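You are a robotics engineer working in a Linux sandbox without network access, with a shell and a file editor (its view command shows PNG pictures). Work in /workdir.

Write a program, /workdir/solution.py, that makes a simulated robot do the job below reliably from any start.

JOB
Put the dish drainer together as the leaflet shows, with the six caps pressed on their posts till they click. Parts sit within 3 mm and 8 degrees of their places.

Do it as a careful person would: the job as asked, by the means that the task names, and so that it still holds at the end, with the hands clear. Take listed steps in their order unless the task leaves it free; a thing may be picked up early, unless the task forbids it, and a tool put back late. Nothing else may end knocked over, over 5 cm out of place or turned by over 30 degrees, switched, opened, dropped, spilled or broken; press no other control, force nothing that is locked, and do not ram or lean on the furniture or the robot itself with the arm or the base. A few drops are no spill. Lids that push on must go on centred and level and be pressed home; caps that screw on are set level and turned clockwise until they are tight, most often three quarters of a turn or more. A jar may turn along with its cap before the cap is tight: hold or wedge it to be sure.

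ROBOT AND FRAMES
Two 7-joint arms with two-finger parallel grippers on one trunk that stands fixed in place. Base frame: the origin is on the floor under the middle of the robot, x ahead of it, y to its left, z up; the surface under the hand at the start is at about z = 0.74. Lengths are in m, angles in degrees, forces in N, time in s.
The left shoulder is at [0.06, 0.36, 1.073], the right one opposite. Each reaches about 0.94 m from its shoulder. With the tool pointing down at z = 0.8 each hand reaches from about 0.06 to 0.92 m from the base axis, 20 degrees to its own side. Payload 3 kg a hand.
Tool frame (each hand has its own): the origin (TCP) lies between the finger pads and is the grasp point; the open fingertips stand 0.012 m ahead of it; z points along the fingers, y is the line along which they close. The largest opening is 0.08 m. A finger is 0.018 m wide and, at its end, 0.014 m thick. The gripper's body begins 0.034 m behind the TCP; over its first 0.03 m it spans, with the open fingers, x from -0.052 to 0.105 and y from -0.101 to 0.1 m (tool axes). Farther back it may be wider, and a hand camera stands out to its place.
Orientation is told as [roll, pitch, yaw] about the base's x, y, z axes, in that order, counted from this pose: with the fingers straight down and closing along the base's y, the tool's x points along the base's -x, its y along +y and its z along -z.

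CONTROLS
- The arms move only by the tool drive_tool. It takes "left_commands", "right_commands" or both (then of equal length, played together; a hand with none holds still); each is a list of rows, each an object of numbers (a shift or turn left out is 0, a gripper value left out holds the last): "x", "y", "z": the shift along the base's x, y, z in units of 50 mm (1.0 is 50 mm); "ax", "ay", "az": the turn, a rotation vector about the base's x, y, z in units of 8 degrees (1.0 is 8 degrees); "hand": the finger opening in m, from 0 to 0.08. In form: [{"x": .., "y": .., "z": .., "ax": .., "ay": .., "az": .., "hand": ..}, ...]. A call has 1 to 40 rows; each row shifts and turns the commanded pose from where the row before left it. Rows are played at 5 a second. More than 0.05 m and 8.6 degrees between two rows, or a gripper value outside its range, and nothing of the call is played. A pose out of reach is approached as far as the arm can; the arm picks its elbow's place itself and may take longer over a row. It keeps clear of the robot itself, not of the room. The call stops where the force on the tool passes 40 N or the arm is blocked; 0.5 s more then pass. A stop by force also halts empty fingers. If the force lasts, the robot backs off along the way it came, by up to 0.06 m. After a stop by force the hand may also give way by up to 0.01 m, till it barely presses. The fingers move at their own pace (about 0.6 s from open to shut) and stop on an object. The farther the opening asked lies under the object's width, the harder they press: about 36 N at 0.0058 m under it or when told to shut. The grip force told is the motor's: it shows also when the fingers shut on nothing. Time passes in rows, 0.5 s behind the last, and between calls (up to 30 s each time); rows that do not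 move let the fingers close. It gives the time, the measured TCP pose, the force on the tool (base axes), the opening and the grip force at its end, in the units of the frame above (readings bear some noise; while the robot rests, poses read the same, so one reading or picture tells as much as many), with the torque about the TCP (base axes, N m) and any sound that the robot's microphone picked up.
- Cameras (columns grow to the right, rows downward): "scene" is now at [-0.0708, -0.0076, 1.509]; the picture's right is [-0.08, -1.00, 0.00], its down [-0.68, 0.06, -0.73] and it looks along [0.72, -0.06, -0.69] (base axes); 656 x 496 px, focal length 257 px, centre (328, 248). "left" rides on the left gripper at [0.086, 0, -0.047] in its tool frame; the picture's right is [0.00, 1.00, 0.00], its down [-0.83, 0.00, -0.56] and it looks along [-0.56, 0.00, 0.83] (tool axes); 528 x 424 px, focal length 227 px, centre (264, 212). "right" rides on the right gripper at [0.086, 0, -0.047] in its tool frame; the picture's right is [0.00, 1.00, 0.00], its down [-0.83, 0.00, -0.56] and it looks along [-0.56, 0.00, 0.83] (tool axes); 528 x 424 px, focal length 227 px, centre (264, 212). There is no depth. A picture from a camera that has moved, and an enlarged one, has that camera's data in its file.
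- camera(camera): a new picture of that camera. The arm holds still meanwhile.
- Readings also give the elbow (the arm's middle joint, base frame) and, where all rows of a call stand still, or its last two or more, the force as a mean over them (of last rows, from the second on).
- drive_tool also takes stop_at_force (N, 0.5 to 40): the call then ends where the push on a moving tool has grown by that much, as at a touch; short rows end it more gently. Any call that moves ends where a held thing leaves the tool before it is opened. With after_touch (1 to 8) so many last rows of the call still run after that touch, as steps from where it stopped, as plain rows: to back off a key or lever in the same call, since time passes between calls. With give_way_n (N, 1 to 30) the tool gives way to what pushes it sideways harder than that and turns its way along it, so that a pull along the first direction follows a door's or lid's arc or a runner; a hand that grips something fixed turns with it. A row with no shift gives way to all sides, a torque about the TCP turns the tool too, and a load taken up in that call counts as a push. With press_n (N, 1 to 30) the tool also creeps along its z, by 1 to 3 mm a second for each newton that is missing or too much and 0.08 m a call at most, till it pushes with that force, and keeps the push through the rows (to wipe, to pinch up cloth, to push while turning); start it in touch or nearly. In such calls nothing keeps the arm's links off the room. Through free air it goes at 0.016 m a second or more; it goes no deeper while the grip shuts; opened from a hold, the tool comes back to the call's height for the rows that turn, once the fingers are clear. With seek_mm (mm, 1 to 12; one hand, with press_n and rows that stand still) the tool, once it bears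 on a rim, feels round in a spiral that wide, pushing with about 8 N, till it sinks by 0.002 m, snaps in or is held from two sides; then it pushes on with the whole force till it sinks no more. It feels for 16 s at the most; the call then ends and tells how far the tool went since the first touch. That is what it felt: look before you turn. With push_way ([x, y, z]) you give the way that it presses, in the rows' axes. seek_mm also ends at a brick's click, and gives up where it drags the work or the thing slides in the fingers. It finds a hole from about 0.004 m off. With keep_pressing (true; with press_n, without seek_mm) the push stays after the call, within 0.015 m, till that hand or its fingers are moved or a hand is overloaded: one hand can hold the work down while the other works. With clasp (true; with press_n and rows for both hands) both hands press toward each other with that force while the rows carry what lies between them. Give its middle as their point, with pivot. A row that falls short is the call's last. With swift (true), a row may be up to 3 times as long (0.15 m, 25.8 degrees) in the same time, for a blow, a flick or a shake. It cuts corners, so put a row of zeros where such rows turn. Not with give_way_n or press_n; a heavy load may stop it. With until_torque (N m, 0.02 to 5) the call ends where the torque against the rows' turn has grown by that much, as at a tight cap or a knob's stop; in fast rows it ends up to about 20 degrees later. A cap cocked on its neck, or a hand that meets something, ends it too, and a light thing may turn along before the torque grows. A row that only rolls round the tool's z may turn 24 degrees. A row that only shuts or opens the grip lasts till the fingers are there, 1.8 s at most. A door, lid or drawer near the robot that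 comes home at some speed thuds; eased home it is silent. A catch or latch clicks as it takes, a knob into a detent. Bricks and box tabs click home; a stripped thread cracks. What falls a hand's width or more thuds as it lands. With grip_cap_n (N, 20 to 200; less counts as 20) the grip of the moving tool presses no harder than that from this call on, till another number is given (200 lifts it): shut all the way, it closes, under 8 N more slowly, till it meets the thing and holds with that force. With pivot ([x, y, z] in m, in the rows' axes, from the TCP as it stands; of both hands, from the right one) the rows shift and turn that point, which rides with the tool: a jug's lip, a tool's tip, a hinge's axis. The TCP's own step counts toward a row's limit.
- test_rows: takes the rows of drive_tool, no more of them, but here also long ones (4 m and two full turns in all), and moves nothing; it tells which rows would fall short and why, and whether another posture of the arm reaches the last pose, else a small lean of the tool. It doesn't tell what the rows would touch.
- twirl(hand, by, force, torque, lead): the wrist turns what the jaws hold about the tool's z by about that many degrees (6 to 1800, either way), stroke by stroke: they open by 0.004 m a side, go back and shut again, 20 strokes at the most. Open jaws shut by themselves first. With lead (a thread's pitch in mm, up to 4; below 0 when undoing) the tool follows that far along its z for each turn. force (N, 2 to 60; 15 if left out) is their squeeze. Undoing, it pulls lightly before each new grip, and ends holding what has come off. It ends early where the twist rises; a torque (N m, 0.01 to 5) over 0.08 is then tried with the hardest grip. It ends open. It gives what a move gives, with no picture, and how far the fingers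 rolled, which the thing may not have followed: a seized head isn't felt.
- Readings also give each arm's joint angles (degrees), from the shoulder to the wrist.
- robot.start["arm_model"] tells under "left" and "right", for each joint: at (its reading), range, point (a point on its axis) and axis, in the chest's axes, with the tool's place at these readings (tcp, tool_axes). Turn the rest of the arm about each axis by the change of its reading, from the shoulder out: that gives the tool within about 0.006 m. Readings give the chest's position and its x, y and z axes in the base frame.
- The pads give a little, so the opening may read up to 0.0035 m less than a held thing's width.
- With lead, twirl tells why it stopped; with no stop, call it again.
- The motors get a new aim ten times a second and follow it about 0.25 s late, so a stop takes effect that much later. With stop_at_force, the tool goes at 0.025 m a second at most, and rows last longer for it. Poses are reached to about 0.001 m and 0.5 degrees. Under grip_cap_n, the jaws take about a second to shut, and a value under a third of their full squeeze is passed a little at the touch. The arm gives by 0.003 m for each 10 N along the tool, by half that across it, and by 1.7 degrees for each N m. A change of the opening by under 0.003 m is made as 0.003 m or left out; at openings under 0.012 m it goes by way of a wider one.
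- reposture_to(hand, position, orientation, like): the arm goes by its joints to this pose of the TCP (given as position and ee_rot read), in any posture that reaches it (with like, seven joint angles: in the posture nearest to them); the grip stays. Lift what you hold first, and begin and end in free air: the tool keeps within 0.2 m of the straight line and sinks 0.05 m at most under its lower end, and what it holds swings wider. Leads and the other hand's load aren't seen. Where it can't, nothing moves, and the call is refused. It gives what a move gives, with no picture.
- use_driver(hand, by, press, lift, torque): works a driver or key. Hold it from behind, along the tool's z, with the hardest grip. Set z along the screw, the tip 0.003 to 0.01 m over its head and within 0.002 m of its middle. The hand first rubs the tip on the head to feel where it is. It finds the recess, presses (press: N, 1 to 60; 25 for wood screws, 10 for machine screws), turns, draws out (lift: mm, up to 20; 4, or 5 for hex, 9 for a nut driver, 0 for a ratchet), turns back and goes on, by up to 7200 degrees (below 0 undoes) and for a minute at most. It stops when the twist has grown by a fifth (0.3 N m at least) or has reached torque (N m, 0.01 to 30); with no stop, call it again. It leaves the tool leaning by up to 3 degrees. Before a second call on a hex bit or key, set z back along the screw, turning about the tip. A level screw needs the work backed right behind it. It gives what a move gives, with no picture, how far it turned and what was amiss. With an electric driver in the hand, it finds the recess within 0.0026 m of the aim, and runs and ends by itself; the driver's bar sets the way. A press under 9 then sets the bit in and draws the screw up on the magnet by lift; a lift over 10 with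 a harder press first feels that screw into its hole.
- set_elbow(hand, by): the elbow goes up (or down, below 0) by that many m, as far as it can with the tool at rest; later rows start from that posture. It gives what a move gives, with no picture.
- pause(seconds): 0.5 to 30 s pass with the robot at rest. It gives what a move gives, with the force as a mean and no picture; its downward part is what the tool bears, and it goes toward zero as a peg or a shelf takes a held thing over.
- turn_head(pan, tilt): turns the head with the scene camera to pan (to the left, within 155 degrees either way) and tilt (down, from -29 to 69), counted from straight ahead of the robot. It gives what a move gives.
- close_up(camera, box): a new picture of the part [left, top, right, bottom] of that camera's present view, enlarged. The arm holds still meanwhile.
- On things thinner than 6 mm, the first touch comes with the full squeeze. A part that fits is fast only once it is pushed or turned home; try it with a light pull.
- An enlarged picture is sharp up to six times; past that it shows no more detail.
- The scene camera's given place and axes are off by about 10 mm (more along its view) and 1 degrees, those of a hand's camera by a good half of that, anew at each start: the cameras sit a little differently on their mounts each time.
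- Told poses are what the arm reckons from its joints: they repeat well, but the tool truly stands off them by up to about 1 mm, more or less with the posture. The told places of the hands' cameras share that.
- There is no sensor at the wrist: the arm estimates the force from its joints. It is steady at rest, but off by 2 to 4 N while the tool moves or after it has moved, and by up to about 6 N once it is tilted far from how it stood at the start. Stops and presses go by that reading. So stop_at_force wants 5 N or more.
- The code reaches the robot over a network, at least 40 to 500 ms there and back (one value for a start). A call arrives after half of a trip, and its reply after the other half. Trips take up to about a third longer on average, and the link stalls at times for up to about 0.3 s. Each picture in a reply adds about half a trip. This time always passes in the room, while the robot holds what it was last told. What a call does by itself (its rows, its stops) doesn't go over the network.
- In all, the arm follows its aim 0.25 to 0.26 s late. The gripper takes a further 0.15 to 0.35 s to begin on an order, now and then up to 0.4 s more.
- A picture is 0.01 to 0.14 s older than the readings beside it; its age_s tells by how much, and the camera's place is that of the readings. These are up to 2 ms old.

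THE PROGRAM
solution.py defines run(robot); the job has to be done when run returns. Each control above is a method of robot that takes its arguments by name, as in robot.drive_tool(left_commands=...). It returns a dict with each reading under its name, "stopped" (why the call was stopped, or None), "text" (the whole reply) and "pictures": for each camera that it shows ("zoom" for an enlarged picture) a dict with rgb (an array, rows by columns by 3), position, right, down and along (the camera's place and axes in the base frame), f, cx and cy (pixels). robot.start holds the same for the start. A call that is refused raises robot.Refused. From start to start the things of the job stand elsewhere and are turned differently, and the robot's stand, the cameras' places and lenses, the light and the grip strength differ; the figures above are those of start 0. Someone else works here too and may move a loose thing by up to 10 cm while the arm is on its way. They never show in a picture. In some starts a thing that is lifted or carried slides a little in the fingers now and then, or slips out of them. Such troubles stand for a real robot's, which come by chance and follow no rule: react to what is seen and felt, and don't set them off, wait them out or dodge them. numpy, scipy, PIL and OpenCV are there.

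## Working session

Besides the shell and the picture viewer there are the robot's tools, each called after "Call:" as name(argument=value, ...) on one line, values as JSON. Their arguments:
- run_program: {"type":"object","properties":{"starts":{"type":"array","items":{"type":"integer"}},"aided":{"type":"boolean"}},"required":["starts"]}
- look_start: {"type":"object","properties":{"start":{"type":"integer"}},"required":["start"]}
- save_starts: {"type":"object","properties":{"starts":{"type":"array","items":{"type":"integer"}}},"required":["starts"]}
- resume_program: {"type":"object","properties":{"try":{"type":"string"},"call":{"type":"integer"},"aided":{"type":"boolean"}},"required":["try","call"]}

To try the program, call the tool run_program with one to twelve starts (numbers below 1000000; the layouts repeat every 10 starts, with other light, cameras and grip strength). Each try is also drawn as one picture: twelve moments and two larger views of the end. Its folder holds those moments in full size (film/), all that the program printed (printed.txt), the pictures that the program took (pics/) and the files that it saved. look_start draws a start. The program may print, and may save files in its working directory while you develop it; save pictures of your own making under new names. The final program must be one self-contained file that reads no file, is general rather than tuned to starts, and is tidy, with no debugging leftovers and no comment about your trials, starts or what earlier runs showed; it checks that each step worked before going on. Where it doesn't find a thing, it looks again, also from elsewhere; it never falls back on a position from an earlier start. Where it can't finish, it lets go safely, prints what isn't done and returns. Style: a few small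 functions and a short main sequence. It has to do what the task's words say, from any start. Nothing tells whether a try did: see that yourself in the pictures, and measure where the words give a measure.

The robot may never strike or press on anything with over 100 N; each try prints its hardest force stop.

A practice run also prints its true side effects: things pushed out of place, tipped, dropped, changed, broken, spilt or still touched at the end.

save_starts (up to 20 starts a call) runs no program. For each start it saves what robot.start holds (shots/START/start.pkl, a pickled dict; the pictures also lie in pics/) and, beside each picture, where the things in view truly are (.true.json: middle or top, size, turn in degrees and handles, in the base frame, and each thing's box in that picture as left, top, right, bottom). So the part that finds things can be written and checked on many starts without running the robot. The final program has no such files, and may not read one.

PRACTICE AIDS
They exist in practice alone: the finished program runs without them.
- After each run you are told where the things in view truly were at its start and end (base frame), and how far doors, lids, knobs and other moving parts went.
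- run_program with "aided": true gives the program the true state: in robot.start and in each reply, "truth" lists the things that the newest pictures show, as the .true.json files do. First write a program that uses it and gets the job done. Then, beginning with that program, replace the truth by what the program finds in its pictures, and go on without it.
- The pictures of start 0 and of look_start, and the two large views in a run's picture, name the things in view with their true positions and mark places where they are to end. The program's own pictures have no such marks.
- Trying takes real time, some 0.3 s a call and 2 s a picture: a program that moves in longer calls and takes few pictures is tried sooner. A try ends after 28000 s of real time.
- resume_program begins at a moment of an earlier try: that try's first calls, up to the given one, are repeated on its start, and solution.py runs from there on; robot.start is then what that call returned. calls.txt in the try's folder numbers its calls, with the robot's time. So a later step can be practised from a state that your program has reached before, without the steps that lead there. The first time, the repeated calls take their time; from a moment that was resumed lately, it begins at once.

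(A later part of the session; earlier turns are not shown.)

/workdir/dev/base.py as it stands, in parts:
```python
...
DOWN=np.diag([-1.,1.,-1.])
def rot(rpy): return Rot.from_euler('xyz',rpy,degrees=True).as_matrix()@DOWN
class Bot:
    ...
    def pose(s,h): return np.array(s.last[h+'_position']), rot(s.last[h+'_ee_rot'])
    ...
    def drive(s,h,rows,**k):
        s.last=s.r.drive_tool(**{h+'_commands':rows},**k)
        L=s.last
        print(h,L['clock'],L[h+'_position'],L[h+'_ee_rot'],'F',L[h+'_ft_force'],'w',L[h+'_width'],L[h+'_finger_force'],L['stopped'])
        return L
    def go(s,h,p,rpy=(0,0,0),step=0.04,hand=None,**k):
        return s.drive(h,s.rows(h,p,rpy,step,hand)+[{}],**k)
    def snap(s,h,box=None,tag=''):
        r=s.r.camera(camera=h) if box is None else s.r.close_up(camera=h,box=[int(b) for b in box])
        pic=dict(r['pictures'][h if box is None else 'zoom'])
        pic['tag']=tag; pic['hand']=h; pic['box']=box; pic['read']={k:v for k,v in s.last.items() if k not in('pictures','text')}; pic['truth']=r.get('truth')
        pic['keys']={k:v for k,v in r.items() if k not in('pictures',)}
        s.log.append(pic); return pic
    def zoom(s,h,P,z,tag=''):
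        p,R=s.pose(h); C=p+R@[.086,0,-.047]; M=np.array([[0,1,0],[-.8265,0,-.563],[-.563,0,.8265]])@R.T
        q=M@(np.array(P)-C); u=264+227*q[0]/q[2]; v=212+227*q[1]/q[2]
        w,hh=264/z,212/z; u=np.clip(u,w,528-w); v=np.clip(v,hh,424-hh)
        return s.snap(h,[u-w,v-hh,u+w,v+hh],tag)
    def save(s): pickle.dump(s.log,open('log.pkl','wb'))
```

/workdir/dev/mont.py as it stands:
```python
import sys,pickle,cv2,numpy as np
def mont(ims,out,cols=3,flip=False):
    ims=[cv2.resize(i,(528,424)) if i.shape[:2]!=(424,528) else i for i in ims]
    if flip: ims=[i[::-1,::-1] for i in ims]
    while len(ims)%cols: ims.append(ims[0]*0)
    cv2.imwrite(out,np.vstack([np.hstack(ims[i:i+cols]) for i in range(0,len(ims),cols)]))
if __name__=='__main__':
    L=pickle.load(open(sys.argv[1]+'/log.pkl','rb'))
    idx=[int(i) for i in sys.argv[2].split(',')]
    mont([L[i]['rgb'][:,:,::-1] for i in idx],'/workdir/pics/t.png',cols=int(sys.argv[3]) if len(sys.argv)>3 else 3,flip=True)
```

View /workdir/pics/t.png

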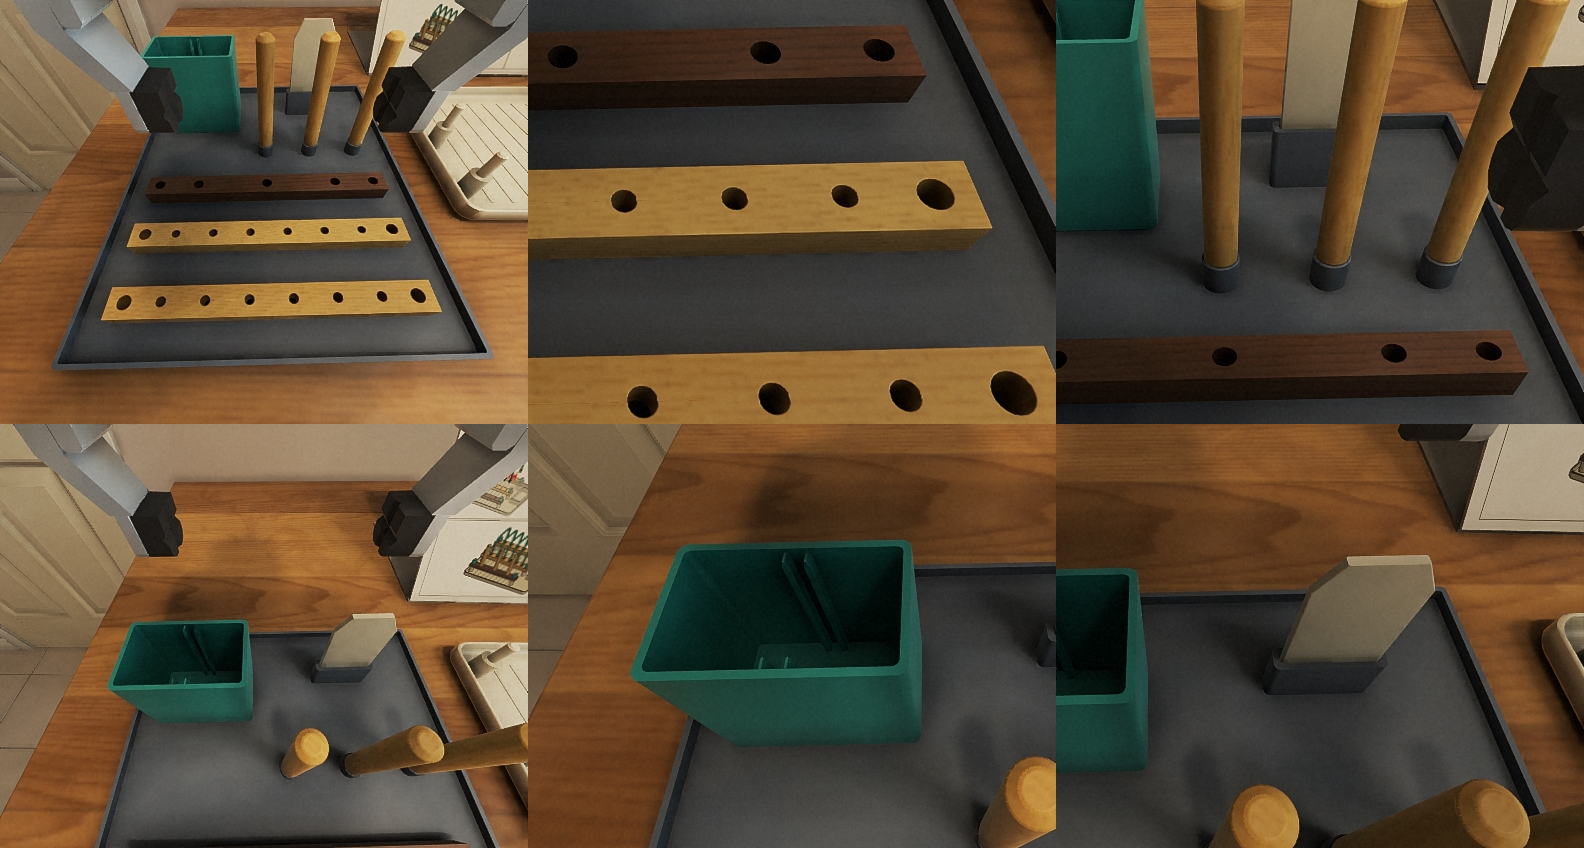

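```bash
cd /workdir; cat > dev/ortho.py <<'E'
import numpy as np,cv2,pickle
def proj(p,P):
    d=np.asarray(P)-p['position']; z=d@p['along']
    return np.stack([p['cx']+p['f']*(d@p['right'])/z, p['cy']+p['f']*(d@p['down'])/z],-1)
def ortho(p,z,x0,x1,y0,y1,res):
    xs=np.arange(x1,x0,-res); ys=np.arange(y1,y0,-res)
    X,Y=np.meshgrid(xs,ys,indexing='ij'); uv=proj(p,np.stack([X,Y,X*0+z],-1)).astype(np.float32)-0.5
    return cv2.remap(p['rgb'],uv[...,0],uv[...,1],cv2.INTER_CUBIC)
if __name__=='__main__':
    ims=[]
    for s in range(10):
        d=pickle.load(open(f'shots/{s}/start.pkl','rb'))
        im=np.ascontiguousarray(ortho(d['pictures']['scene'],0.745,0.45,1.05,-0.65,0.65,0.002)[:,:,::-1])
        for sy in (0.36,-0.36):
            for r,c in ((0.80,(0,255,0)),(0.88,(0,0,255))):
                cv2.circle(im,(int((0.65-sy)/0.002),int((1.05-0.06)/0.002)),int(r/0.002),c,1)
        cv2.putText(im,str(s),(5,25),0,1,(255,255,255),2)
        ims.append(im)
    ims+=[ims[0]*0]*2
    cv2.imwrite('pics/t.png',np.vstack([np.hstack(ims[i*3:i*3+3]) for i in range(4)]))
E
python3 dev/ortho.py; python3 -c "
import json,pickle
for s in list(range(20)):
    d=json.load(open(f'shots/{s}/pics/000_scene.true.json'))['things']
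    S=pickle.load(open(f'shots/{s}/start.pkl','rb'))
    f=lambda n:[t for t in d if t['name']==n]
    print(s,'rail',f('plate rail')[0]['centre'][:2],f('plate rail')[0]['yaw'],'hold',f('cutlery holder')[0]['centre'][:2],f('cutlery holder')[0]['yaw'],'div',f('cutlery divider')[0]['centre'][:2],'hoop',f('plate hoop')[-1]['centre'][:2],f('plate hoop')[-1]['yaw'],S['left_position'],S['right_position'],S['pictures']['left']['f'],S['pictures']['right']['f'],S['pictures']['scene']['f'])
"
```

```text
0 rail [0.617, 0.271] -88.0 hold [0.847, 0.353] 2.0 div [0.866, 0.223] hoop [0.887, -0.453] -94.0 [0.5093, 0.154, 1.0357] [0.6104, -0.2938, 1.0439] 226.8 226.8 256.7
1 rail [0.628, 0.216] -90.0 hold [0.827, 0.308] -178.0 div [0.875, 0.161] hoop [0.889, -0.511] -88.0 [0.5654, 0.1202, 1.0725] [0.5601, -0.415, 1.0349] 226.8 226.8 261.6
2 rail [0.645, 0.328] -90.0 hold [0.857, 0.409] 99.0 div [0.892, 0.271] hoop [0.89, -0.396] -90.0 [0.6329, 0.1548, 1.0548] [0.5374, -0.2314, 1.0456] 226.8 226.8 283.9
3 rail [0.616, 0.358] -89.0 hold [0.849, 0.419] -177.0 div [0.864, 0.305] hoop [0.887, -0.387] -96.0 [0.6251, 0.1927, 1.0049] [0.5943, -0.3249, 1.0575] 226.8 226.8 278.3
4 rail [0.646, 0.274] -91.0 hold [0.883, 0.362] -77.0 div [0.892, 0.214] hoop [0.89, -0.446] -90.0 [0.6618, 0.2027, 1.0706] [0.4646, -0.3384, 1.0166] 226.8 226.8 330.6
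5 rail [0.626, 0.426] -93.0 hold [0.857, 0.504] -125.0 div [0.87, 0.358] hoop [0.895, -0.298] -92.0 [0.477, 0.2097, 1.0846] [0.5165, -0.2025, 1.0472] 226.8 226.8 310.5
6 rail [0.628, 0.316] -90.0 hold [0.831, 0.382] -95.0 div [0.875, 0.261] hoop [0.899, -0.407] -92.0 [0.6025, 0.154, 1.056] [0.5568, -0.3963, 1.0577] 226.8 226.8 288.9
7 rail [0.622, 0.39] -92.0 hold [0.856, 0.458] -2.0 div [0.867, 0.328] hoop [0.89, -0.346] -90.0 [0.5608, 0.2179, 1.0792] [0.5324, -0.2965, 1.0632] 226.8 226.8 323.0
8 rail [0.614, 0.445] -89.0 hold [0.799, 0.516] 6.0 div [0.861, 0.393] hoop [0.895, -0.313] -88.0 [0.4881, 0.2279, 1.046] [0.378, -0.6341, 1.0231] 226.8 226.8 304.2
9 rail [0.62, 0.34] -93.0 hold [0.855, 0.403] -3.0 div [0.863, 0.272] hoop [0.898, -0.404] -86.0 [0.585, 0.2195, 1.0193] [0.5132, -0.3071, 1.0328] 226.8 226.8 329.1
10 rail [0.617, 0.271] -88.0 hold [0.847, 0.353] 2.0 div [0.866, 0.223] hoop [0.887, -0.453] -94.0 [0.6718, 0.1174, 1.0429] [0.5657, -0.3538, 1.0343] 226.8 226.8 265.5
11 rail [0.628, 0.216] -90.0 hold [0.827, 0.308] -178.0 div [0.875, 0.161] hoop [0.889, -0.511] -88.0 [0.5523, 0.1485, 1.0677] [0.5133, -0.4031, 1.0785] 226.8 226.8 280.3
12 rail [0.645, 0.328] -90.0 hold [0.857, 0.409] 99.0 div [0.892, 0.271] hoop [0.89, -0.396] -90.0 [0.3846, 0.626, 1.0588] [0.5936, -0.2287, 0.9799] 226.8 226.8 303.9
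13 rail [0.616, 0.358] -89.0 hold [0.849, 0.419] -177.0 div [0.864, 0.305] hoop [0.887, -0.387] -96.0 [0.5706, 0.2212, 1.0721] [0.3586, -0.655, 1.0166] 226.8 226.8 254.6
14 rail [0.646, 0.274] -91.0 hold [0.883, 0.362] -77.0 div [0.892, 0.214] hoop [0.89, -0.446] -90.0 [0.6626, 0.1562, 0.9828] [0.3248, -0.686, 0.9905] 226.8 226.8 307.2
15 rail [0.626, 0.426] -93.0 hold [0.857, 0.504] -125.0 div [0.87, 0.358] hoop [0.895, -0.298] -92.0 [0.5205, 0.2157, 1.0408] [0.6148, -0.2907, 1.0559] 226.8 226.8 305.3
16 rail [0.628, 0.316] -90.0 hold [0.831, 0.382] -95.0 div [0.875, 0.261] hoop [0.899, -0.408] -92.0 [0.5128, 0.1383, 1.0541] [0.5258, -0.35, 1.0747] 226.8 226.8 276.5
17 rail [0.622, 0.39] -92.0 hold [0.856, 0.458] -2.0 div [0.867, 0.328] hoop [0.89, -0.346] -90.0 [0.5949, 0.1813, 0.9894] [0.5717, -0.2602, 1.023] 226.8 226.8 319.6
18 rail [0.614, 0.445] -89.0 hold [0.799, 0.516] 6.0 div [0.861, 0.393] hoop [0.895, -0.313] -88.0 [0.5804, 0.3335, 1.0547] [0.6167, -0.2441, 1.0198] 226.8 226.8 274.1
19 rail [0.62, 0.34] -93.0 hold [0.855, 0.403] -3.0 div [0.863, 0.272] hoop [0.898, -0.404] -86.0 [0.3861, 0.6241, 0.9822] [0.5107, -0.3047, 1.0578] 226.8 226.8 280.3
```

View /workdir/pics/t.png

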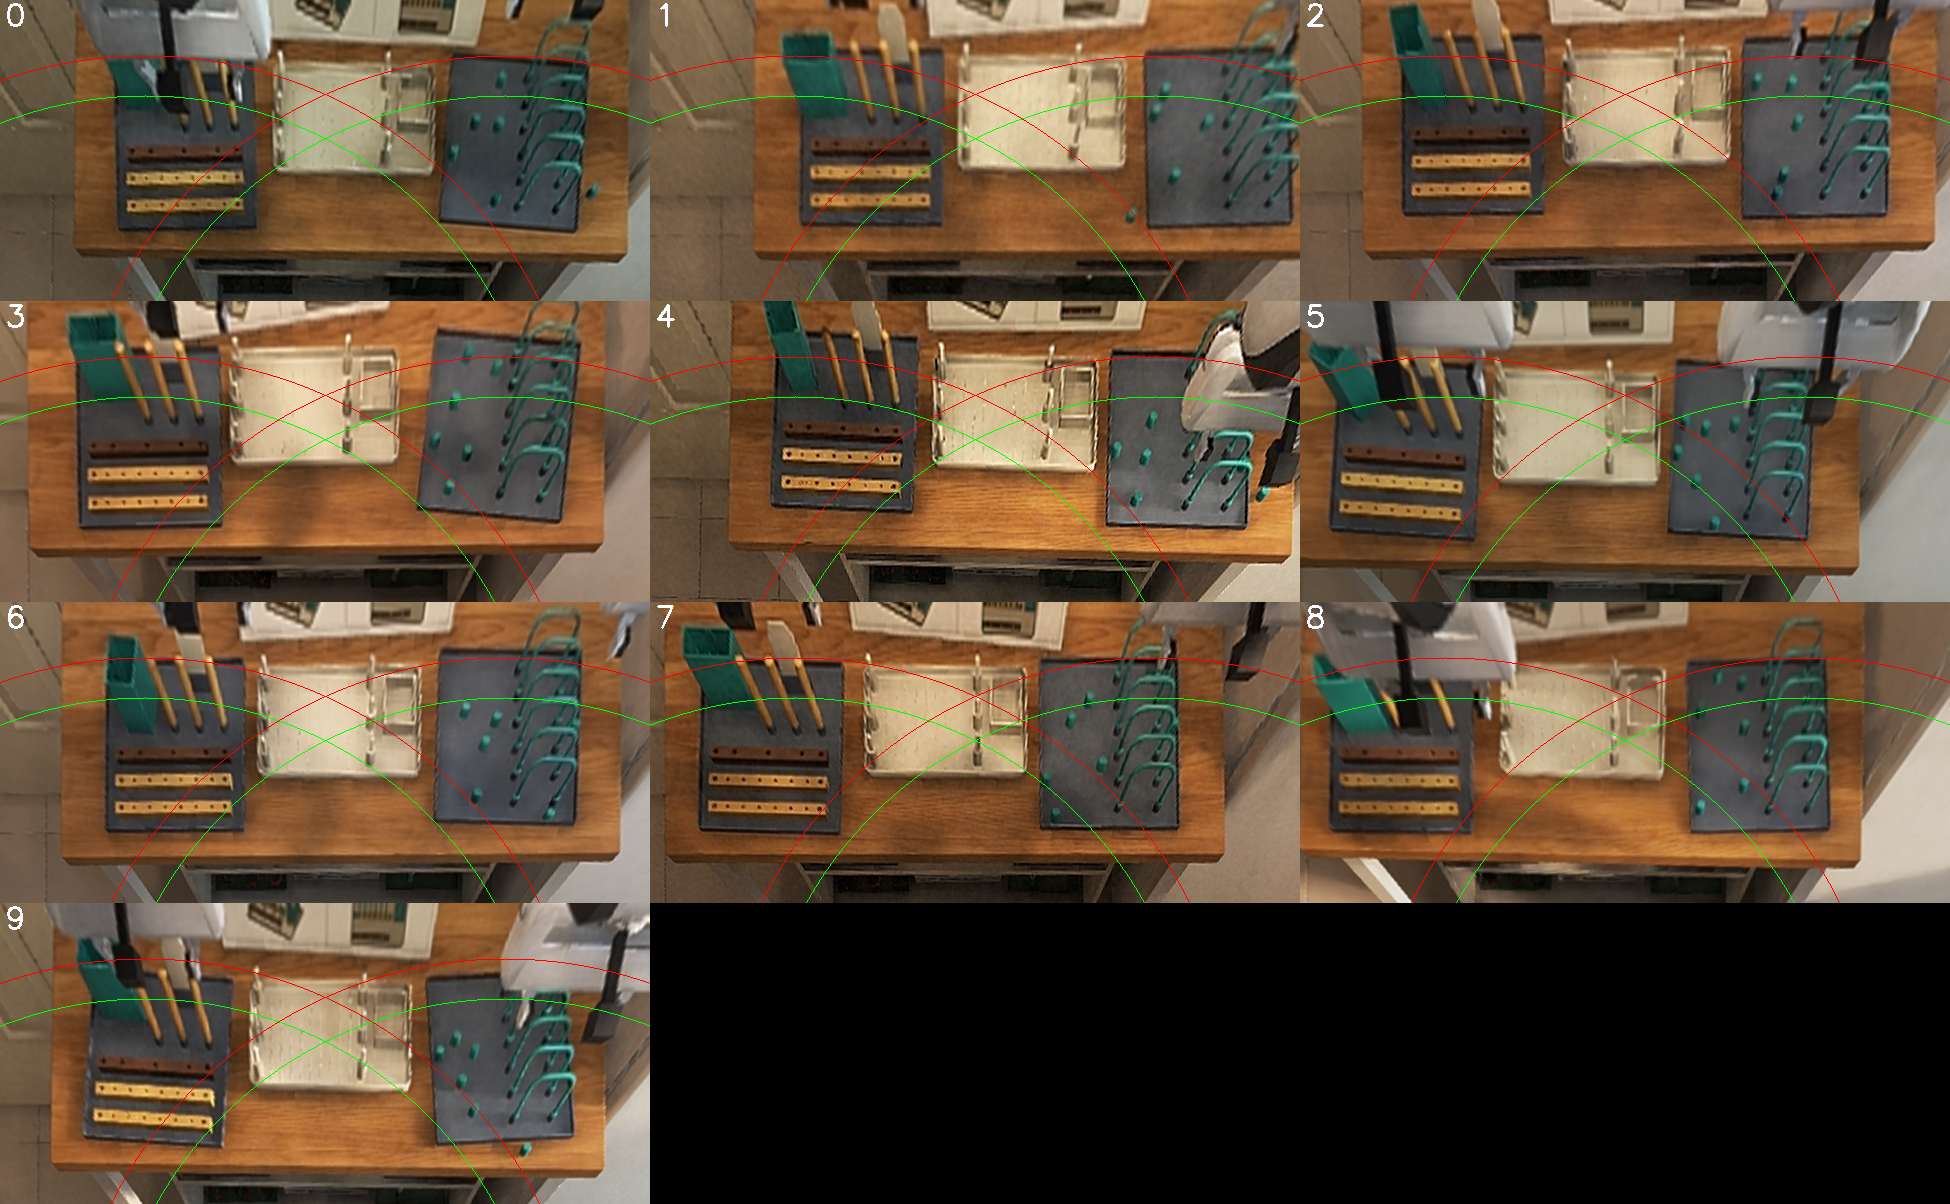

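```bash
cd /workdir; python3 -c "
import pickle,numpy as np
L=pickle.load(open('runs/004_start0/log.pkl','rb'))
def back(p,u,v,z):
    u=528-u;v=424-v
    d=p['along']+p['right']*(u-p['cx'])/p['f']+p['down']*(v-p['cy'])/p['f']
    return np.round(p['position']+d*(z-p['position'][2])/d[2],4)
p=L[1]
for z in (0.785,0.795):
  for u,v in [(594,65),(556,150),(884,65),(903,149),(928,263)]:
    print(z,back(p,u-528,v,z))
p=L[0]
for u,v in [(80,315),(456,315),(132,146),(385,146)]: print(back(p,u,v,0.754))
for u,v in [(338,156),(381,156),(413,218),(351,220)]: print(back(p,u,v,0.765))
"
cat dev/base.py > solution.py; cat >> solution.py <<'E'
def run(robot):
    b=Bot(robot)
    b.go('left',[0.55,0.35,1.0])
    b.go('right',[0.70,-0.08,0.90]); b.snap('right')
    b.go('right',[0.73,-0.08,0.80],hand=0.0)
    b.go('right',[0.73,-0.08,0.75],stop_at_force=5)
    p,_=b.pose('right')
    b.go('right',p+[0,0,0.004])
    p,_=b.pose('right')
    b.snap('right')
    for i in range(6):
        r=b.go('right',p+[-0.01*(i+1),0,0],step=0.002,stop_at_force=8)
        if r['stopped']: print(r['text']); break
    b.snap('right')
    p,_=b.pose('right')
    b.go('right',p+[0.003,0,0.05])
    b.go('right',[0.70,-0.08,0.90],hand=0.08); b.snap('right')
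    for pitch in (0,-20,-35,-50):
      for x in (0.80,0.84,0.88,0.90):
        p0,R0=b.pose('right'); d=np.array([x,-0.08,0.8])-p0
        r=robot.test_rows(right_commands=[dict(x=d[0]/0.05,y=d[1]/0.05,z=d[2]/0.05,ay=pitch/8)])
        print(pitch,x,r['text'][:400])
    b.save()
E
```

```text
0.785 [0.8925 0.0961 0.785 ]
0.785 [0.8055 0.0941 0.785 ]
0.785 [ 0.8929 -0.1328  0.785 ]
0.785 [ 0.8067 -0.133   0.785 ]
0.785 [ 0.7278 -0.1328  0.785 ]
0.795 [0.8794 0.0875 0.795 ]
0.795 [0.7972 0.0856 0.795 ]
0.795 [ 0.8798 -0.1288  0.795 ]
0.795 [ 0.7983 -0.129   0.795 ]
0.795 [ 0.7237 -0.1289  0.795 ]
[0.69   0.1001 0.754 ]
[ 0.6904 -0.2279  0.754 ]
[0.9125 0.128  0.754 ]
[ 0.913  -0.2326  0.754 ]
[ 0.8799 -0.1566  0.765 ]
[ 0.8799 -0.2126  0.765 ]
[ 0.7839 -0.2189  0.765 ]
[ 0.7813 -0.1524  0.765 ]
```

Call:
run_program(starts=[0])

```text
start 0: the program ran to its end; ended at 34 s after 33 calls; force stops 0; side effects: none; picture: runs/005_start0/film.png
truly, at the start (base frame, m): plate rail middle [0.617, 0.271, 0.751], turned -88.0 degrees; plate rail middle [0.671, 0.273, 0.751], turned -88.0 degrees; cup rail middle [0.725, 0.274, 0.751], turned -88.0 degrees; plate hoop middle [0.628, -0.435, 0.791], turned -94.0 degrees; plate hoop middle [0.68, -0.439, 0.791], turned -94.0 degrees; plate hoop middle [0.731, -0.442, 0.791], turned -94.0 degrees; plate hoop middle [0.783, -0.446, 0.791], turned -94.0 degrees; plate hoop middle [0.835, -0.449, 0.791], turned -94.0 degrees; plate hoop middle [0.887, -0.453, 0.791], turned -94.0 degrees; cup peg middle [0.784, 0.276, 0.802], turned -88.0 degrees; cup peg middle [0.786, 0.226, 0.802], turned -88.0 degrees; cup peg middle [0.787, 0.176, 0.802], turned -88.0 degrees; cutlery holder middle [0.847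, 0.353, 0.786], turned 2.0 degrees; cutlery divider middle [0.866, 0.223, 0.794], turned -88.0 degrees; post cap middle [0.664, -0.549, 0.748], turned 86.0 degrees; post cap middle [0.641, -0.35, 0.752], turned 78.0 degrees
truly, at the end (base frame, m): plate rail middle [0.617, 0.271, 0.751], turned -88.0 degrees; plate rail middle [0.671, 0.273, 0.751], turned -88.0 degrees; cup rail middle [0.725, 0.274, 0.751], turned -88.0 degrees; plate hoop middle [0.628, -0.435, 0.791], turned -94.0 degrees; plate hoop middle [0.68, -0.439, 0.791], turned -94.0 degrees; plate hoop middle [0.731, -0.442, 0.791], turned -94.0 degrees; plate hoop middle [0.783, -0.446, 0.791], turned -94.0 degrees; plate hoop middle [0.887, -0.453, 0.791], turned -94.0 degrees; cup peg middle [0.784, 0.276, 0.802], turned -88.0 degrees; cup peg middle [0.786, 0.226, 0.802], turned -88.0 degrees; cup peg middle [0.787, 0.176, 0.802], turned -88.0 degrees; cutlery holder middle [0.847, 0.353, 0.786], turned 2.0 degrees; cutlery divider middle [0.866, 0.223, 0.794], turned -88.0 degrees; post cap middle [0.798, -0.309, 0.752], turned -176.0 degrees; post cap middle [0.734, -0.265, 0.752], turned -24.0 degrees; post cap middle [0.883, -0.36, 0.752], turned -169.0 degrees
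497, 0.3502, 1.0] [-0.1, 0.0, 0.1] F [0.3, -2.0, -1.1] w 0.0801 0.1 None
right 4.6 [0.6998, -0.0801, 0.8993] [-0.1, 0.0, 0.1] F [-1.1, -1.1, -1.1] w 0.0801 0.1 None
right 6.7 [0.7296, -0.0797, 0.8001] [0.1, 0.0, 0.0] F [-0.6, -1.0, 0.2] w 0.0 26.5 None
right 9.5 [0.7301, -0.0797, 0.7618] [0.0, -0.1, 0.0] F [0.3, -1.4, -0.5] w 0.0 26.8 stopped in row 2 (right hand): the force on the tool changed by as much as was asked; the commanded pose now lies on the row's line, as far along as the tool got
right 10.7 [0.7301, -0.0802, 0.7655] [0.2, -0.1, 0.0] F [-0.4, 0.7, -0.6] w 0.0 27.0 None
right 13.5 [0.7205, -0.0804, 0.7655] [-0.3, 0.0, 0.0] F [0.1, -0.8, -0.3] w 0.0 27.2 None
right 15.7 [0.7104, -0.08, 0.7658] [0.2, 0.4, 0.0] F [0.4, 0.0, -0.5] w 0.0 27.3 None
right 17.9 [0.7009, -0.08, 0.766] [0.2, -0.2, 0.0] F [3.5, -0.4, 1.1] w 0.0 27.2 None
right 20.2 [0.6901, -0.0799, 0.7655] [-0.3, -0.3, 0.0] F [3.9, -0.8, 0.6] w 0.0 27.1 None
right 22.4 [0.6793, -0.0797, 0.7645] [-0.2, 0.2, -0.1] F [2.2, -0.4, -0.2] w 0.0 27.4 None
right 24.4 [0.6698, -0.0811, 0.765] [0.3, 0.1, -0.1] F [3.4, -1.1, 1.0] w 0.0 26.8 None
right 26.3 [0.6727, -0.0803, 0.8153] [-0.1, -0.1, -0.1] F [-0.6, -0.1, -1.0] w 0.0 27.4 None
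right 28.0 [0.6999, -0.0806, 0.9001] [-0.2, -0.1, 0.3] F [-0.4, -0.3, -1.1] w 0.0796 0.1 None
0 0.8 every row is in reach
0 0.84 right hand would fall short: row 1 (row 1: the arm is stretched; short by 0.03 m and 0.0 degrees; no clear posture reaches the last pose from here; it does with the tool turned by [0.0, -30.0, 0.0] degrees about the base axes)
0 0.88 right hand would fall short: row 1 (row 1: the arm is stretched; short by 0.073 m and 0.0 degrees; no clear posture reaches the last pose from here)
0 0.9 right hand would fall short: row 1 (row 1: the arm is stretched; short by 0.093 m and 0.0 degrees; no clear posture reaches the last pose from here)
-20 0.8 every row is in reach
-20 0.84 every row is in reach
-20 0.88 right hand would fall short: row 1 (row 1: the arm is stretched; short by 0.007 m and 1.0 degrees; no clear posture reaches the last pose from here)
-20 0.9 right hand would fall short: row 1 (row 1: the arm is stretched; short by 0.036 m and 3.0 degrees; no clear posture reaches the last pose from here)
-35 0.8 every row is in reach
-35 0.84 every row is in reach
-35 0.88 every row is in reach
-35 0.9 every row is in reach
-50 0.8 every row is in reach
-50 0.84 every row is in reach
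-50 0.88 every row is in reach
-50 0.9 every row is in reach
```

```bash
cd /workdir; python3 dev/mont.py runs/005_start0 0,1,2,3 2
```

```text
(no output)
```

View /workdir/pics/t.png

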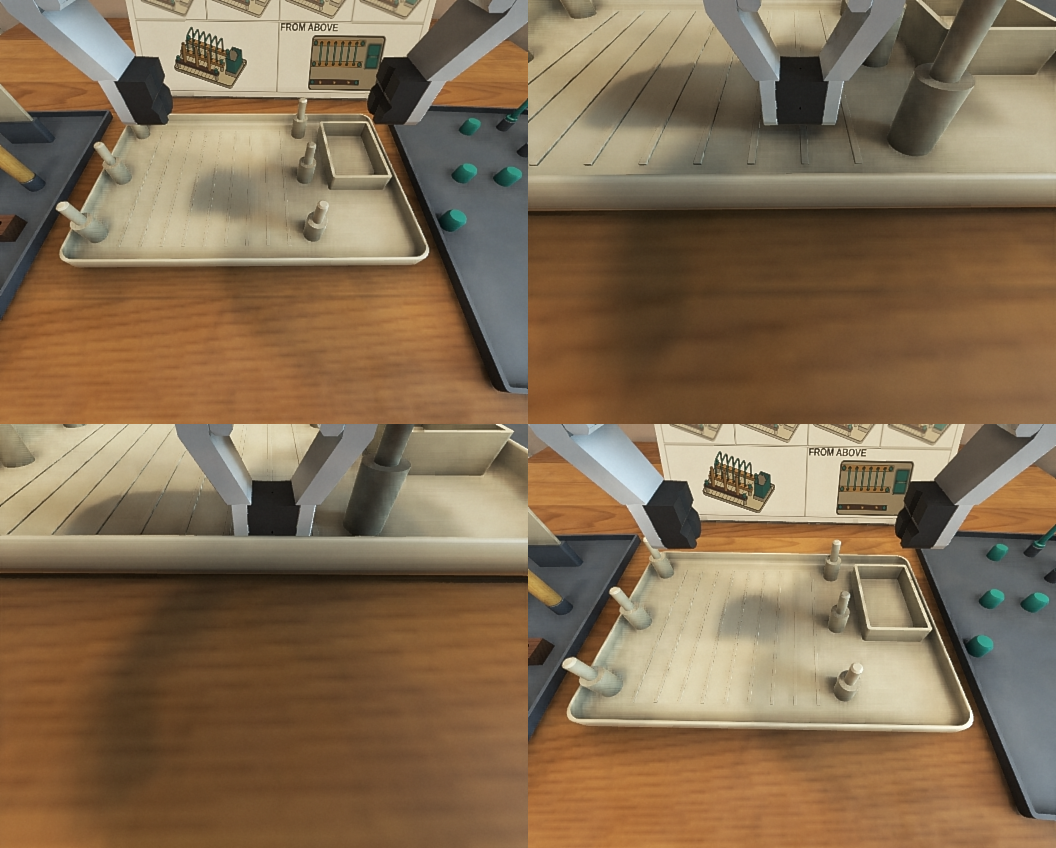

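```bash
cd /workdir
cat dev/base.py > solution.py; cat >> solution.py <<'E'
def look_at(b,h,P,dist,yaw,pitch=0,roll=0):
    R=Rot.from_euler('z',yaw,degrees=True).as_matrix()@rot([roll,pitch,0])
    C=np.array(P)-dist*(R@[-.563,0,.8265]); p=C-R@[.086,0,-.047]
    rpy=Rot.from_matrix(R@DOWN).as_euler('xyz',degrees=True)
    b.go(h,p,rpy)
def run(robot):
    b=Bot(robot)
    b.go('left',[0.55,0.35,1.0])
    b.go('right',[0.73,-0.07,0.80],hand=0.0)
    b.go('right',[0.73,-0.07,0.765])
    b.go('right',[0.58,-0.07,0.765],step=0.01)
    b.go('right',[0.585,-0.07,0.85])
    b.go('right',[0.55,-0.3,1.0],hand=0.08)
    for yaw,pitch,dist in ((0,0,.24),(-50,0,.25),(50,0,.25),(0,25,.22),(90,15,.24),(-90,15,.24),(0,10,.33)):
        look_at(b,'left',[0.66,0.27,0.758],dist,yaw,pitch); b.snap('left',[74,60,454,364],'rails')
    b.go('left',[0.6,0.1,0.95])
    T=[0.68,-0.04,0.76]
    for yaw,pitch,dist in ((0,0,.24),(-50,0,.25),(-90,10,.25),(0,25,.24),(40,10,.24)):
        look_at(b,'left',T,dist,yaw,pitch); b.snap('left',None,'tray')
        for P in ([0.59,0.085,0.775],[0.67,0.085,0.775],[0.75,0.085,0.775],[0.59,-0.13,0.775],[0.71,-0.16,0.775]):
            if yaw in(0,-90): b.zoom('left',P,3 if P[0]==0.71 else 5,'post')
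    b.go('left',[0.55,0.2,1.0],[0,0,0])
    b.go('right',[0.55,-0.12,0.95],[0,0,0])
    from math import pi
    R=Rot.from_euler('z',90,degrees=True).as_matrix()@rot([0,-50,0])
    b.go('right',[0.55,-0.12,0.95],[0,0,90]); b.go('right',[0.55,-0.12,1.05],Rot.from_matrix(R@DOWN).as_euler('xyz',degrees=True))
    for yaw in (0,90,180):
        b.go('left',[0.55,0.2,1.0],[0,0,-yaw/2]); b.go('left',[0.55,0.2,1.0],[0,0,-yaw]); b.zoom('right',[0.55,0.2,1.06],1.5,'hand')
    b.go('left',[0.55,0.2,1.0],[0,0,-90]);b.go('left',[0.55,0.2,1.0],[0,0,0])
    print('small steps')
    for d in (0.0003,0.0003,0.0003,-0.0003,-0.0003,-0.0003,0.001,-0.001,0,0):
        b.drive('left',[{'x':d/0.05,'y':d/0.05}])
    for d in (0.2,0.2,0.2,-0.2,-0.2,-0.2,0):
        b.drive('left',[{'ax':d/8,'az':d/8}])
    b.save()
E
```

```text
(no output)
```

Call:
run_program(starts=[0])

```text
start 0: the program ran to its end; ended at 115 s after 78 calls; force stops 0; side effects: none; picture: runs/006_start0/film.png
truly, at the start (base frame, m): plate rail middle [0.617, 0.271, 0.751], turned -88.0 degrees; plate rail middle [0.671, 0.273, 0.751], turned -88.0 degrees; cup rail middle [0.725, 0.274, 0.751], turned -88.0 degrees; plate hoop middle [0.628, -0.435, 0.791], turned -94.0 degrees; plate hoop middle [0.68, -0.439, 0.791], turned -94.0 degrees; plate hoop middle [0.731, -0.442, 0.791], turned -94.0 degrees; plate hoop middle [0.783, -0.446, 0.791], turned -94.0 degrees; plate hoop middle [0.835, -0.449, 0.791], turned -94.0 degrees; plate hoop middle [0.887, -0.453, 0.791], turned -94.0 degrees; cup peg middle [0.784, 0.276, 0.802], turned -88.0 degrees; cup peg middle [0.786, 0.226, 0.802], turned -88.0 degrees; cup peg middle [0.787, 0.176, 0.802], turned -88.0 degrees; cutlery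 holder middle [0.847, 0.353, 0.786], turned 2.0 degrees; cutlery divider middle [0.866, 0.223, 0.794], turned -88.0 degrees; post cap middle [0.664, -0.549, 0.748], turned 86.0 degrees; post cap middle [0.641, -0.35, 0.752], turned 78.0 degrees
truly, at the end (base frame, m): plate rail middle [0.617, 0.271, 0.751], turned -88.0 degrees; plate rail middle [0.671, 0.273, 0.751], turned -88.0 degrees; cup rail middle [0.725, 0.274, 0.751], turned -88.0 degrees; plate hoop middle [0.628, -0.435, 0.791], turned -94.0 degrees; plate hoop middle [0.68, -0.439, 0.791], turned -94.0 degrees; plate hoop middle [0.731, -0.442, 0.791], turned -94.0 degrees; plate hoop middle [0.783, -0.446, 0.791], turned -94.0 degrees; plate hoop middle [0.835, -0.449, 0.791], turned -94.0 degrees; plate hoop middle [0.887, -0.453, 0.791], turned -94.0 degrees; cup peg middle [0.784, 0.276, 0.802], turned -88.0 degrees; cup peg middle [0.786, 0.226, 0.802], turned -88.0 degrees; cup peg middle [0.787, 0.176, 0.802], turned -88.0 degrees; cutlery holder middle [0.847, 0.353, 0.786], turned 2.0 degrees; cutlery divider middle [0.866, 0.223, 0.794], turned -88.0 degrees; post cap middle [0.734, -0.265, 0.752], turned -24.0 degrees; drip pan middle [0.673, -0.063, 0.768], turned -91.0 degrees
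-0.2, 0.1] F [-0.3, -0.1, -0.2] w 0.0796 0.1 None
right 73.8 [0.55, -0.1196, 0.9503] [-0.1, 0.1, 90.1] F [0.2, 0.2, -0.8] w 0.0796 0.0 None
right 76.2 [0.55, -0.1206, 1.0494] [-0.2, -50.2, 89.9] F [-3.2, -0.6, -1.7] w 0.0796 0.0 None
left 77.5 [0.5502, 0.2007, 1.0006] [0.2, -0.1, 0.2] F [0.1, -2.8, -3.0] w 0.0801 0.0 None
left 78.7 [0.5503, 0.1999, 0.9999] [-0.2, 0.2, 0.1] F [0.6, -1.7, -2.6] w 0.0801 0.1 None
left 81.6 [0.5497, 0.1994, 0.9997] [0.0, -0.1, -45.0] F [1.4, -1.5, -0.5] w 0.0801 0.1 None
left 84.0 [0.5497, 0.2, 0.9997] [0.0, -0.1, -90.3] F [2.3, -0.6, -0.4] w 0.0801 0.1 None
left 85.8 [0.5507, 0.2006, 0.9999] [0.0, 0.2, -89.7] F [2.3, -0.8, -1.0] w 0.0801 0.0 None
left 89.4 [0.5493, 0.2003, 0.9996] [0.0, 0.3, 179.6] F [-0.1, -0.2, 0.2] w 0.0801 0.1 None
left 93.5 [0.55, 0.2009, 0.9996] [-0.1, -0.1, -90.0] F [0.8, -2.2, -0.5] w 0.0801 0.1 None
left 97.2 [0.5503, 0.1994, 0.9999] [0.0, -0.2, 0.0] F [0.2, -1.2, -1.9] w 0.0801 0.1 None
small steps
left 98.2 [0.5503, 0.1995, 0.9998] [0.0, -0.2, 0.0] F [0.4, -1.0, -1.9] w 0.0801 0.1 None
left 99.2 [0.5513, 0.1994, 0.9998] [0.0, -0.2, 0.0] F [0.1, -0.5, -0.4] w 0.0801 0.1 None
left 100.2 [0.5515, 0.2003, 1.0001] [0.0, -0.2, 0.0] F [-0.1, -1.6, -1.4] w 0.0801 0.1 None
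left 101.2 [0.5515, 0.2002, 1.0] [0.0, -0.2, 0.0] F [-0.1, -1.7, -1.5] w 0.0801 0.0 None
left 102.3 [0.5514, 0.1993, 0.9999] [0.0, -0.2, -0.1] F [0.1, -0.9, -0.7] w 0.0801 0.1 None
left 103.3 [0.5502, 0.1994, 0.9997] [0.0, -0.2, 0.0] F [0.7, -0.3, -1.2] w 0.0801 0.0 None
left 104.3 [0.5516, 0.2002, 0.9998] [0.0, -0.2, 0.0] F [1.1, -0.1, -0.8] w 0.0801 0.1 None
left 105.4 [0.5503, 0.1993, 0.9998] [0.0, -0.2, 0.0] F [1.4, 0.4, -0.8] w 0.0801 0.1 None
left 106.4 [0.5503, 0.1993, 0.9998] [0.0, -0.2, -0.1] F [1.3, 0.1, -1.0] w 0.0801 0.0 None
left 107.4 [0.5503, 0.1993, 0.9998] [0.0, -0.2, 0.0] F [1.4, 0.2, -0.9] w 0.0801 0.0 None
left 108.4 [0.5503, 0.1992, 0.9999] [0.5, -0.3, 0.5] F [2.3, 0.4, 1.0] w 0.0801 0.1 None
left 109.5 [0.5503, 0.1992, 0.9998] [0.5, -0.3, 0.4] F [2.1, 0.3, 0.9] w 0.0801 0.2 None
left 110.5 [0.5503, 0.1992, 0.9998] [0.5, -0.3, 0.4] F [2.1, 0.3, 1.0] w 0.0801 0.0 None
left 111.5 [0.5503, 0.1992, 0.9998] [0.5, -0.3, 0.4] F [2.6, 0.5, 1.1] w 0.0801 0.0 None
left 112.5 [0.5503, 0.1992, 0.9998] [0.5, -0.3, 0.4] F [2.3, 0.2, 0.9] w 0.0801 0.1 None
left 113.6 [0.5502, 0.1991, 0.9999] [0.1, -0.2, 0.1] F [1.0, 0.1, -0.2] w 0.0801 0.0 None
left 114.6 [0.5502, 0.199, 0.9997] [0.1, -0.2, 0.1] F [1.1, 0.1, -0.1] w 0.0801 0.0 None
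```

```bash
cd /workdir; python3 -c "
import pickle
L=pickle.load(open('runs/006_start0/log.pkl','rb'))
print([(i,p['tag']) for i,p in enumerate(L)])
"; grep -E '^(left|right)' runs/006_start0/printed.txt | head -20 | cut -c1-110;  python3 dev/mont.py runs/006_start0 7,8,11,12,14,19,22,23,24
```

```text
[(0, 'rails'), (1, 'rails'), (2, 'rails'), (3, 'rails'), (4, 'rails'), (5, 'rails'), (6, 'rails'), (7, 'tray'), (8, 'post'), (9, 'post'), (10, 'post'), (11, 'post'), (12, 'post'), (13, 'tray'), (14, 'tray'), (15, 'post'), (16, 'post'), (17, 'post'), (18, 'post'), (19, 'post'), (20, 'tray'), (21, 'post'), (22, 'post'), (23, 'post'), (24, 'post'), (25, 'post'), (26, 'tray'), (27, 'hand'), (28, 'hand'), (29, 'hand')]
left 2.1 [0.55, 0.3504, 0.9998] [-0.1, 0.0, 0.1] F [-0.3, -1.8, -1.6] w 0.0801 0.1 None
right 5.0 [0.7297, -0.0699, 0.7995] [-0.1, 0.2, -0.1] F [-1.0, -0.9, -0.4] w 0.0 27.9 None
right 6.2 [0.7295, -0.0699, 0.7652] [0.0, 0.0, 0.3] F [-0.1, 0.3, -1.2] w 0.0 28.2 None
right 10.2 [0.5816, -0.0703, 0.7671] [0.2, -0.4, -0.1] F [3.0, 0.5, 0.5] w 0.0 28.1 None
right 11.9 [0.5833, -0.0696, 0.8484] [-0.3, 0.1, 0.0] F [0.0, -0.1, -1.2] w 0.0 28.2 None
right 14.3 [0.5497, -0.2999, 1.0006] [0.2, 0.3, -0.3] F [-0.3, -1.7, -0.7] w 0.0796 0.0 None
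left 16.2 [0.6112, 0.2703, 0.9088] [0.0, 0.0, 0.0] F [-1.3, -2.9, -2.1] w 0.0801 0.2 None
left 19.1 [0.6244, 0.3119, 0.9183] [0.0, 0.0, -49.9] F [0.5, -2.5, -1.8] w 0.0801 0.1 None
left 23.4 [0.6242, 0.2272, 0.9181] [0.1, -0.1, 50.1] F [-0.1, -0.7, -0.8] w 0.0801 0.1 None
left 26.5 [0.6823, 0.2709, 0.8963] [-0.3, 25.1, -0.1] F [1.8, 0.5, -0.1] w 0.0801 0.1 None
left 30.7 [0.6606, 0.2619, 0.9176] [0.3, 15.0, 89.9] F [1.1, -1.0, -2.2] w 0.0801 0.1 None
left 37.0 [0.6602, 0.2786, 0.9172] [-0.1, 15.2, -89.9] F [0.3, -0.8, -2.1] w 0.0801 0.1 None
left 40.9 [0.6013, 0.2698, 0.9982] [0.1, 9.9, -0.1] F [-1.3, 0.5, -2.9] w 0.0801 0.0 None
left 43.4 [0.6005, 0.0995, 0.9497] [-0.2, 0.0, 0.0] F [0.8, -0.2, -0.5] w 0.0801 0.1 None
left 45.4 [0.6307, -0.0396, 0.9113] [0.1, -0.1, 0.1] F [0.3, -1.0, -0.5] w 0.0801 0.2 None
left 50.9 [0.6447, 0.0018, 0.9197] [0.1, 0.1, -50.2] F [0.1, -1.5, -2.4] w 0.0801 0.1 None
left 53.6 [0.6796, -0.014, 0.927] [0.0, 10.0, -89.8] F [1.3, -0.3, -1.0] w 0.0801 0.1 None
left 58.8 [0.6878, -0.0254, 0.9217] [-3.3, 17.4, -46.0] F [0.9, -0.6, -0.9] w 0.0801 0.0 None
left 65.2 [0.6623, -0.0546, 0.9189] [-0.2, 9.9, 40.2] F [0.8, 0.6, -0.8] w 0.0801 0.1 None
left 68.3 [0.5501, 0.2007, 0.9995] [0.1, -0.2, -0.3] F [0.4, -0.5, 0.1] w 0.0801 0.0 None
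```

View /workdir/pics/t.png

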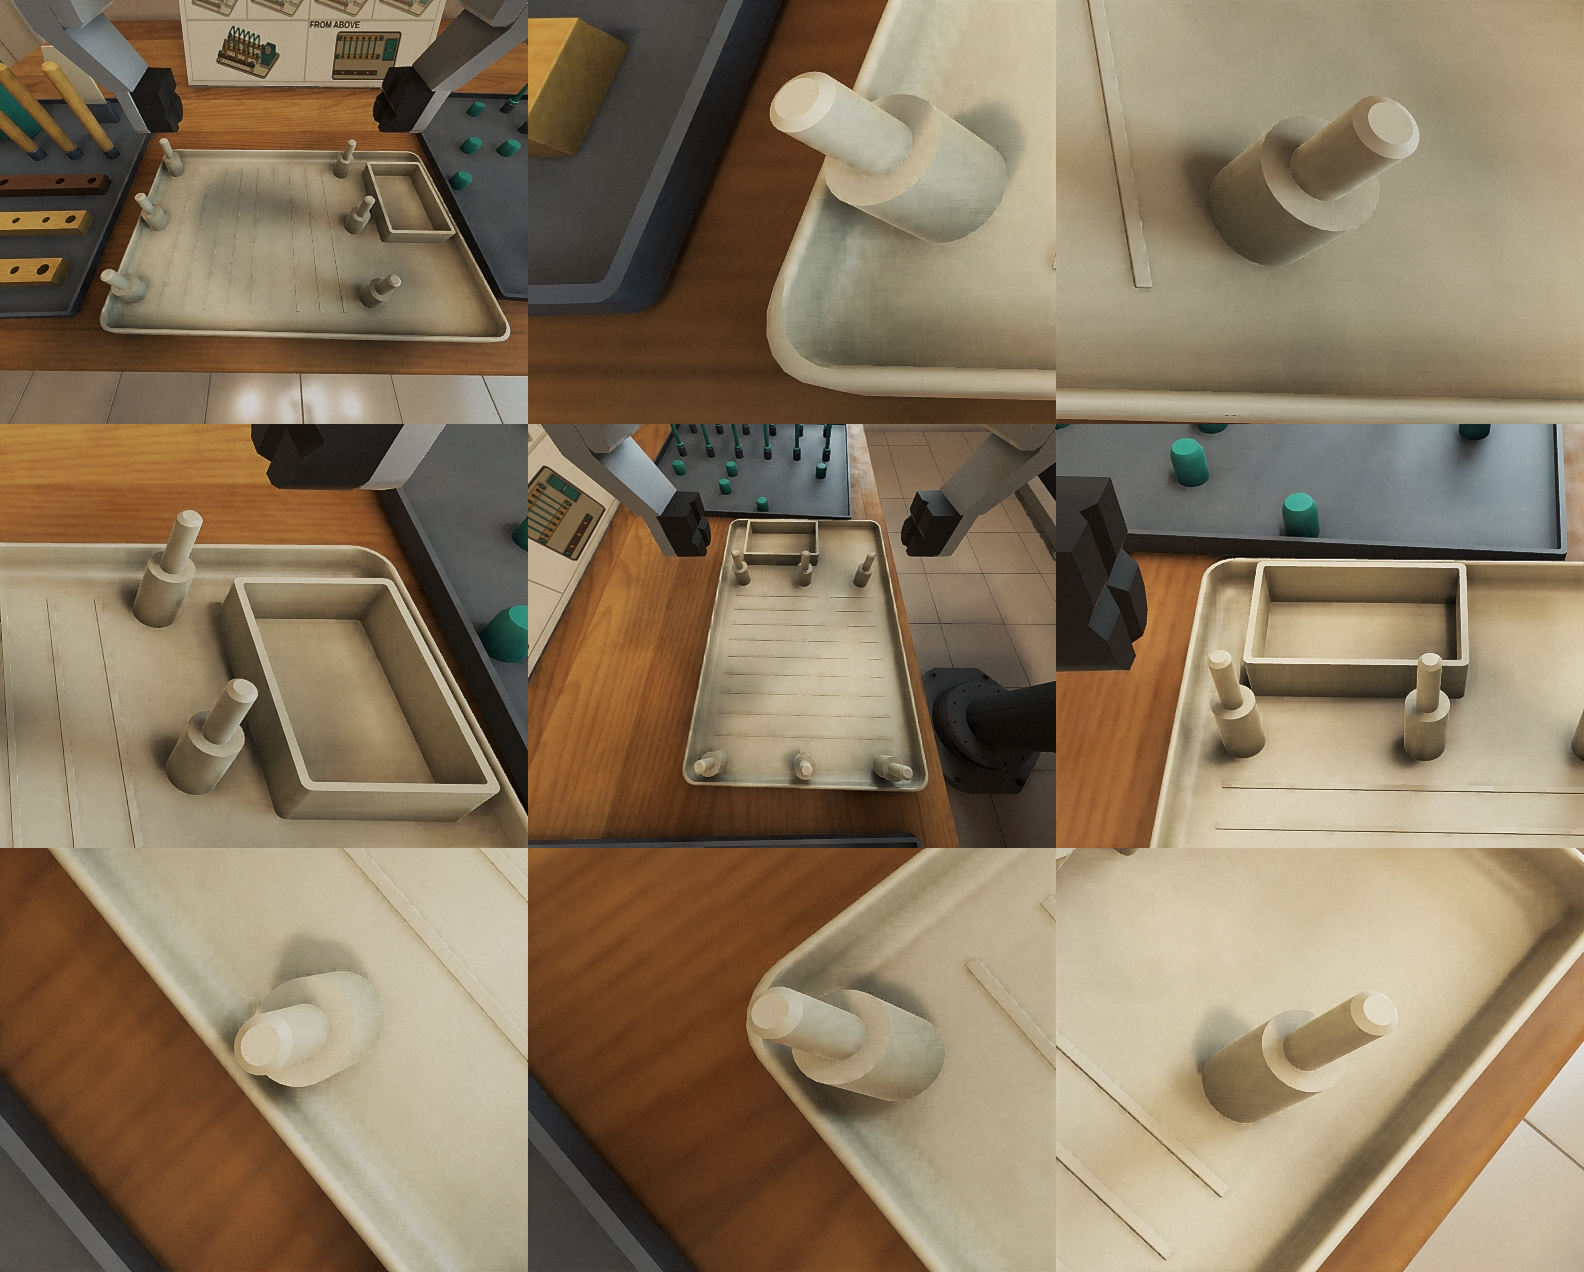

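```bash
cd /workdir; python3 dev/mont.py runs/006_start0 27,28,29
```

```text
(no output)
```

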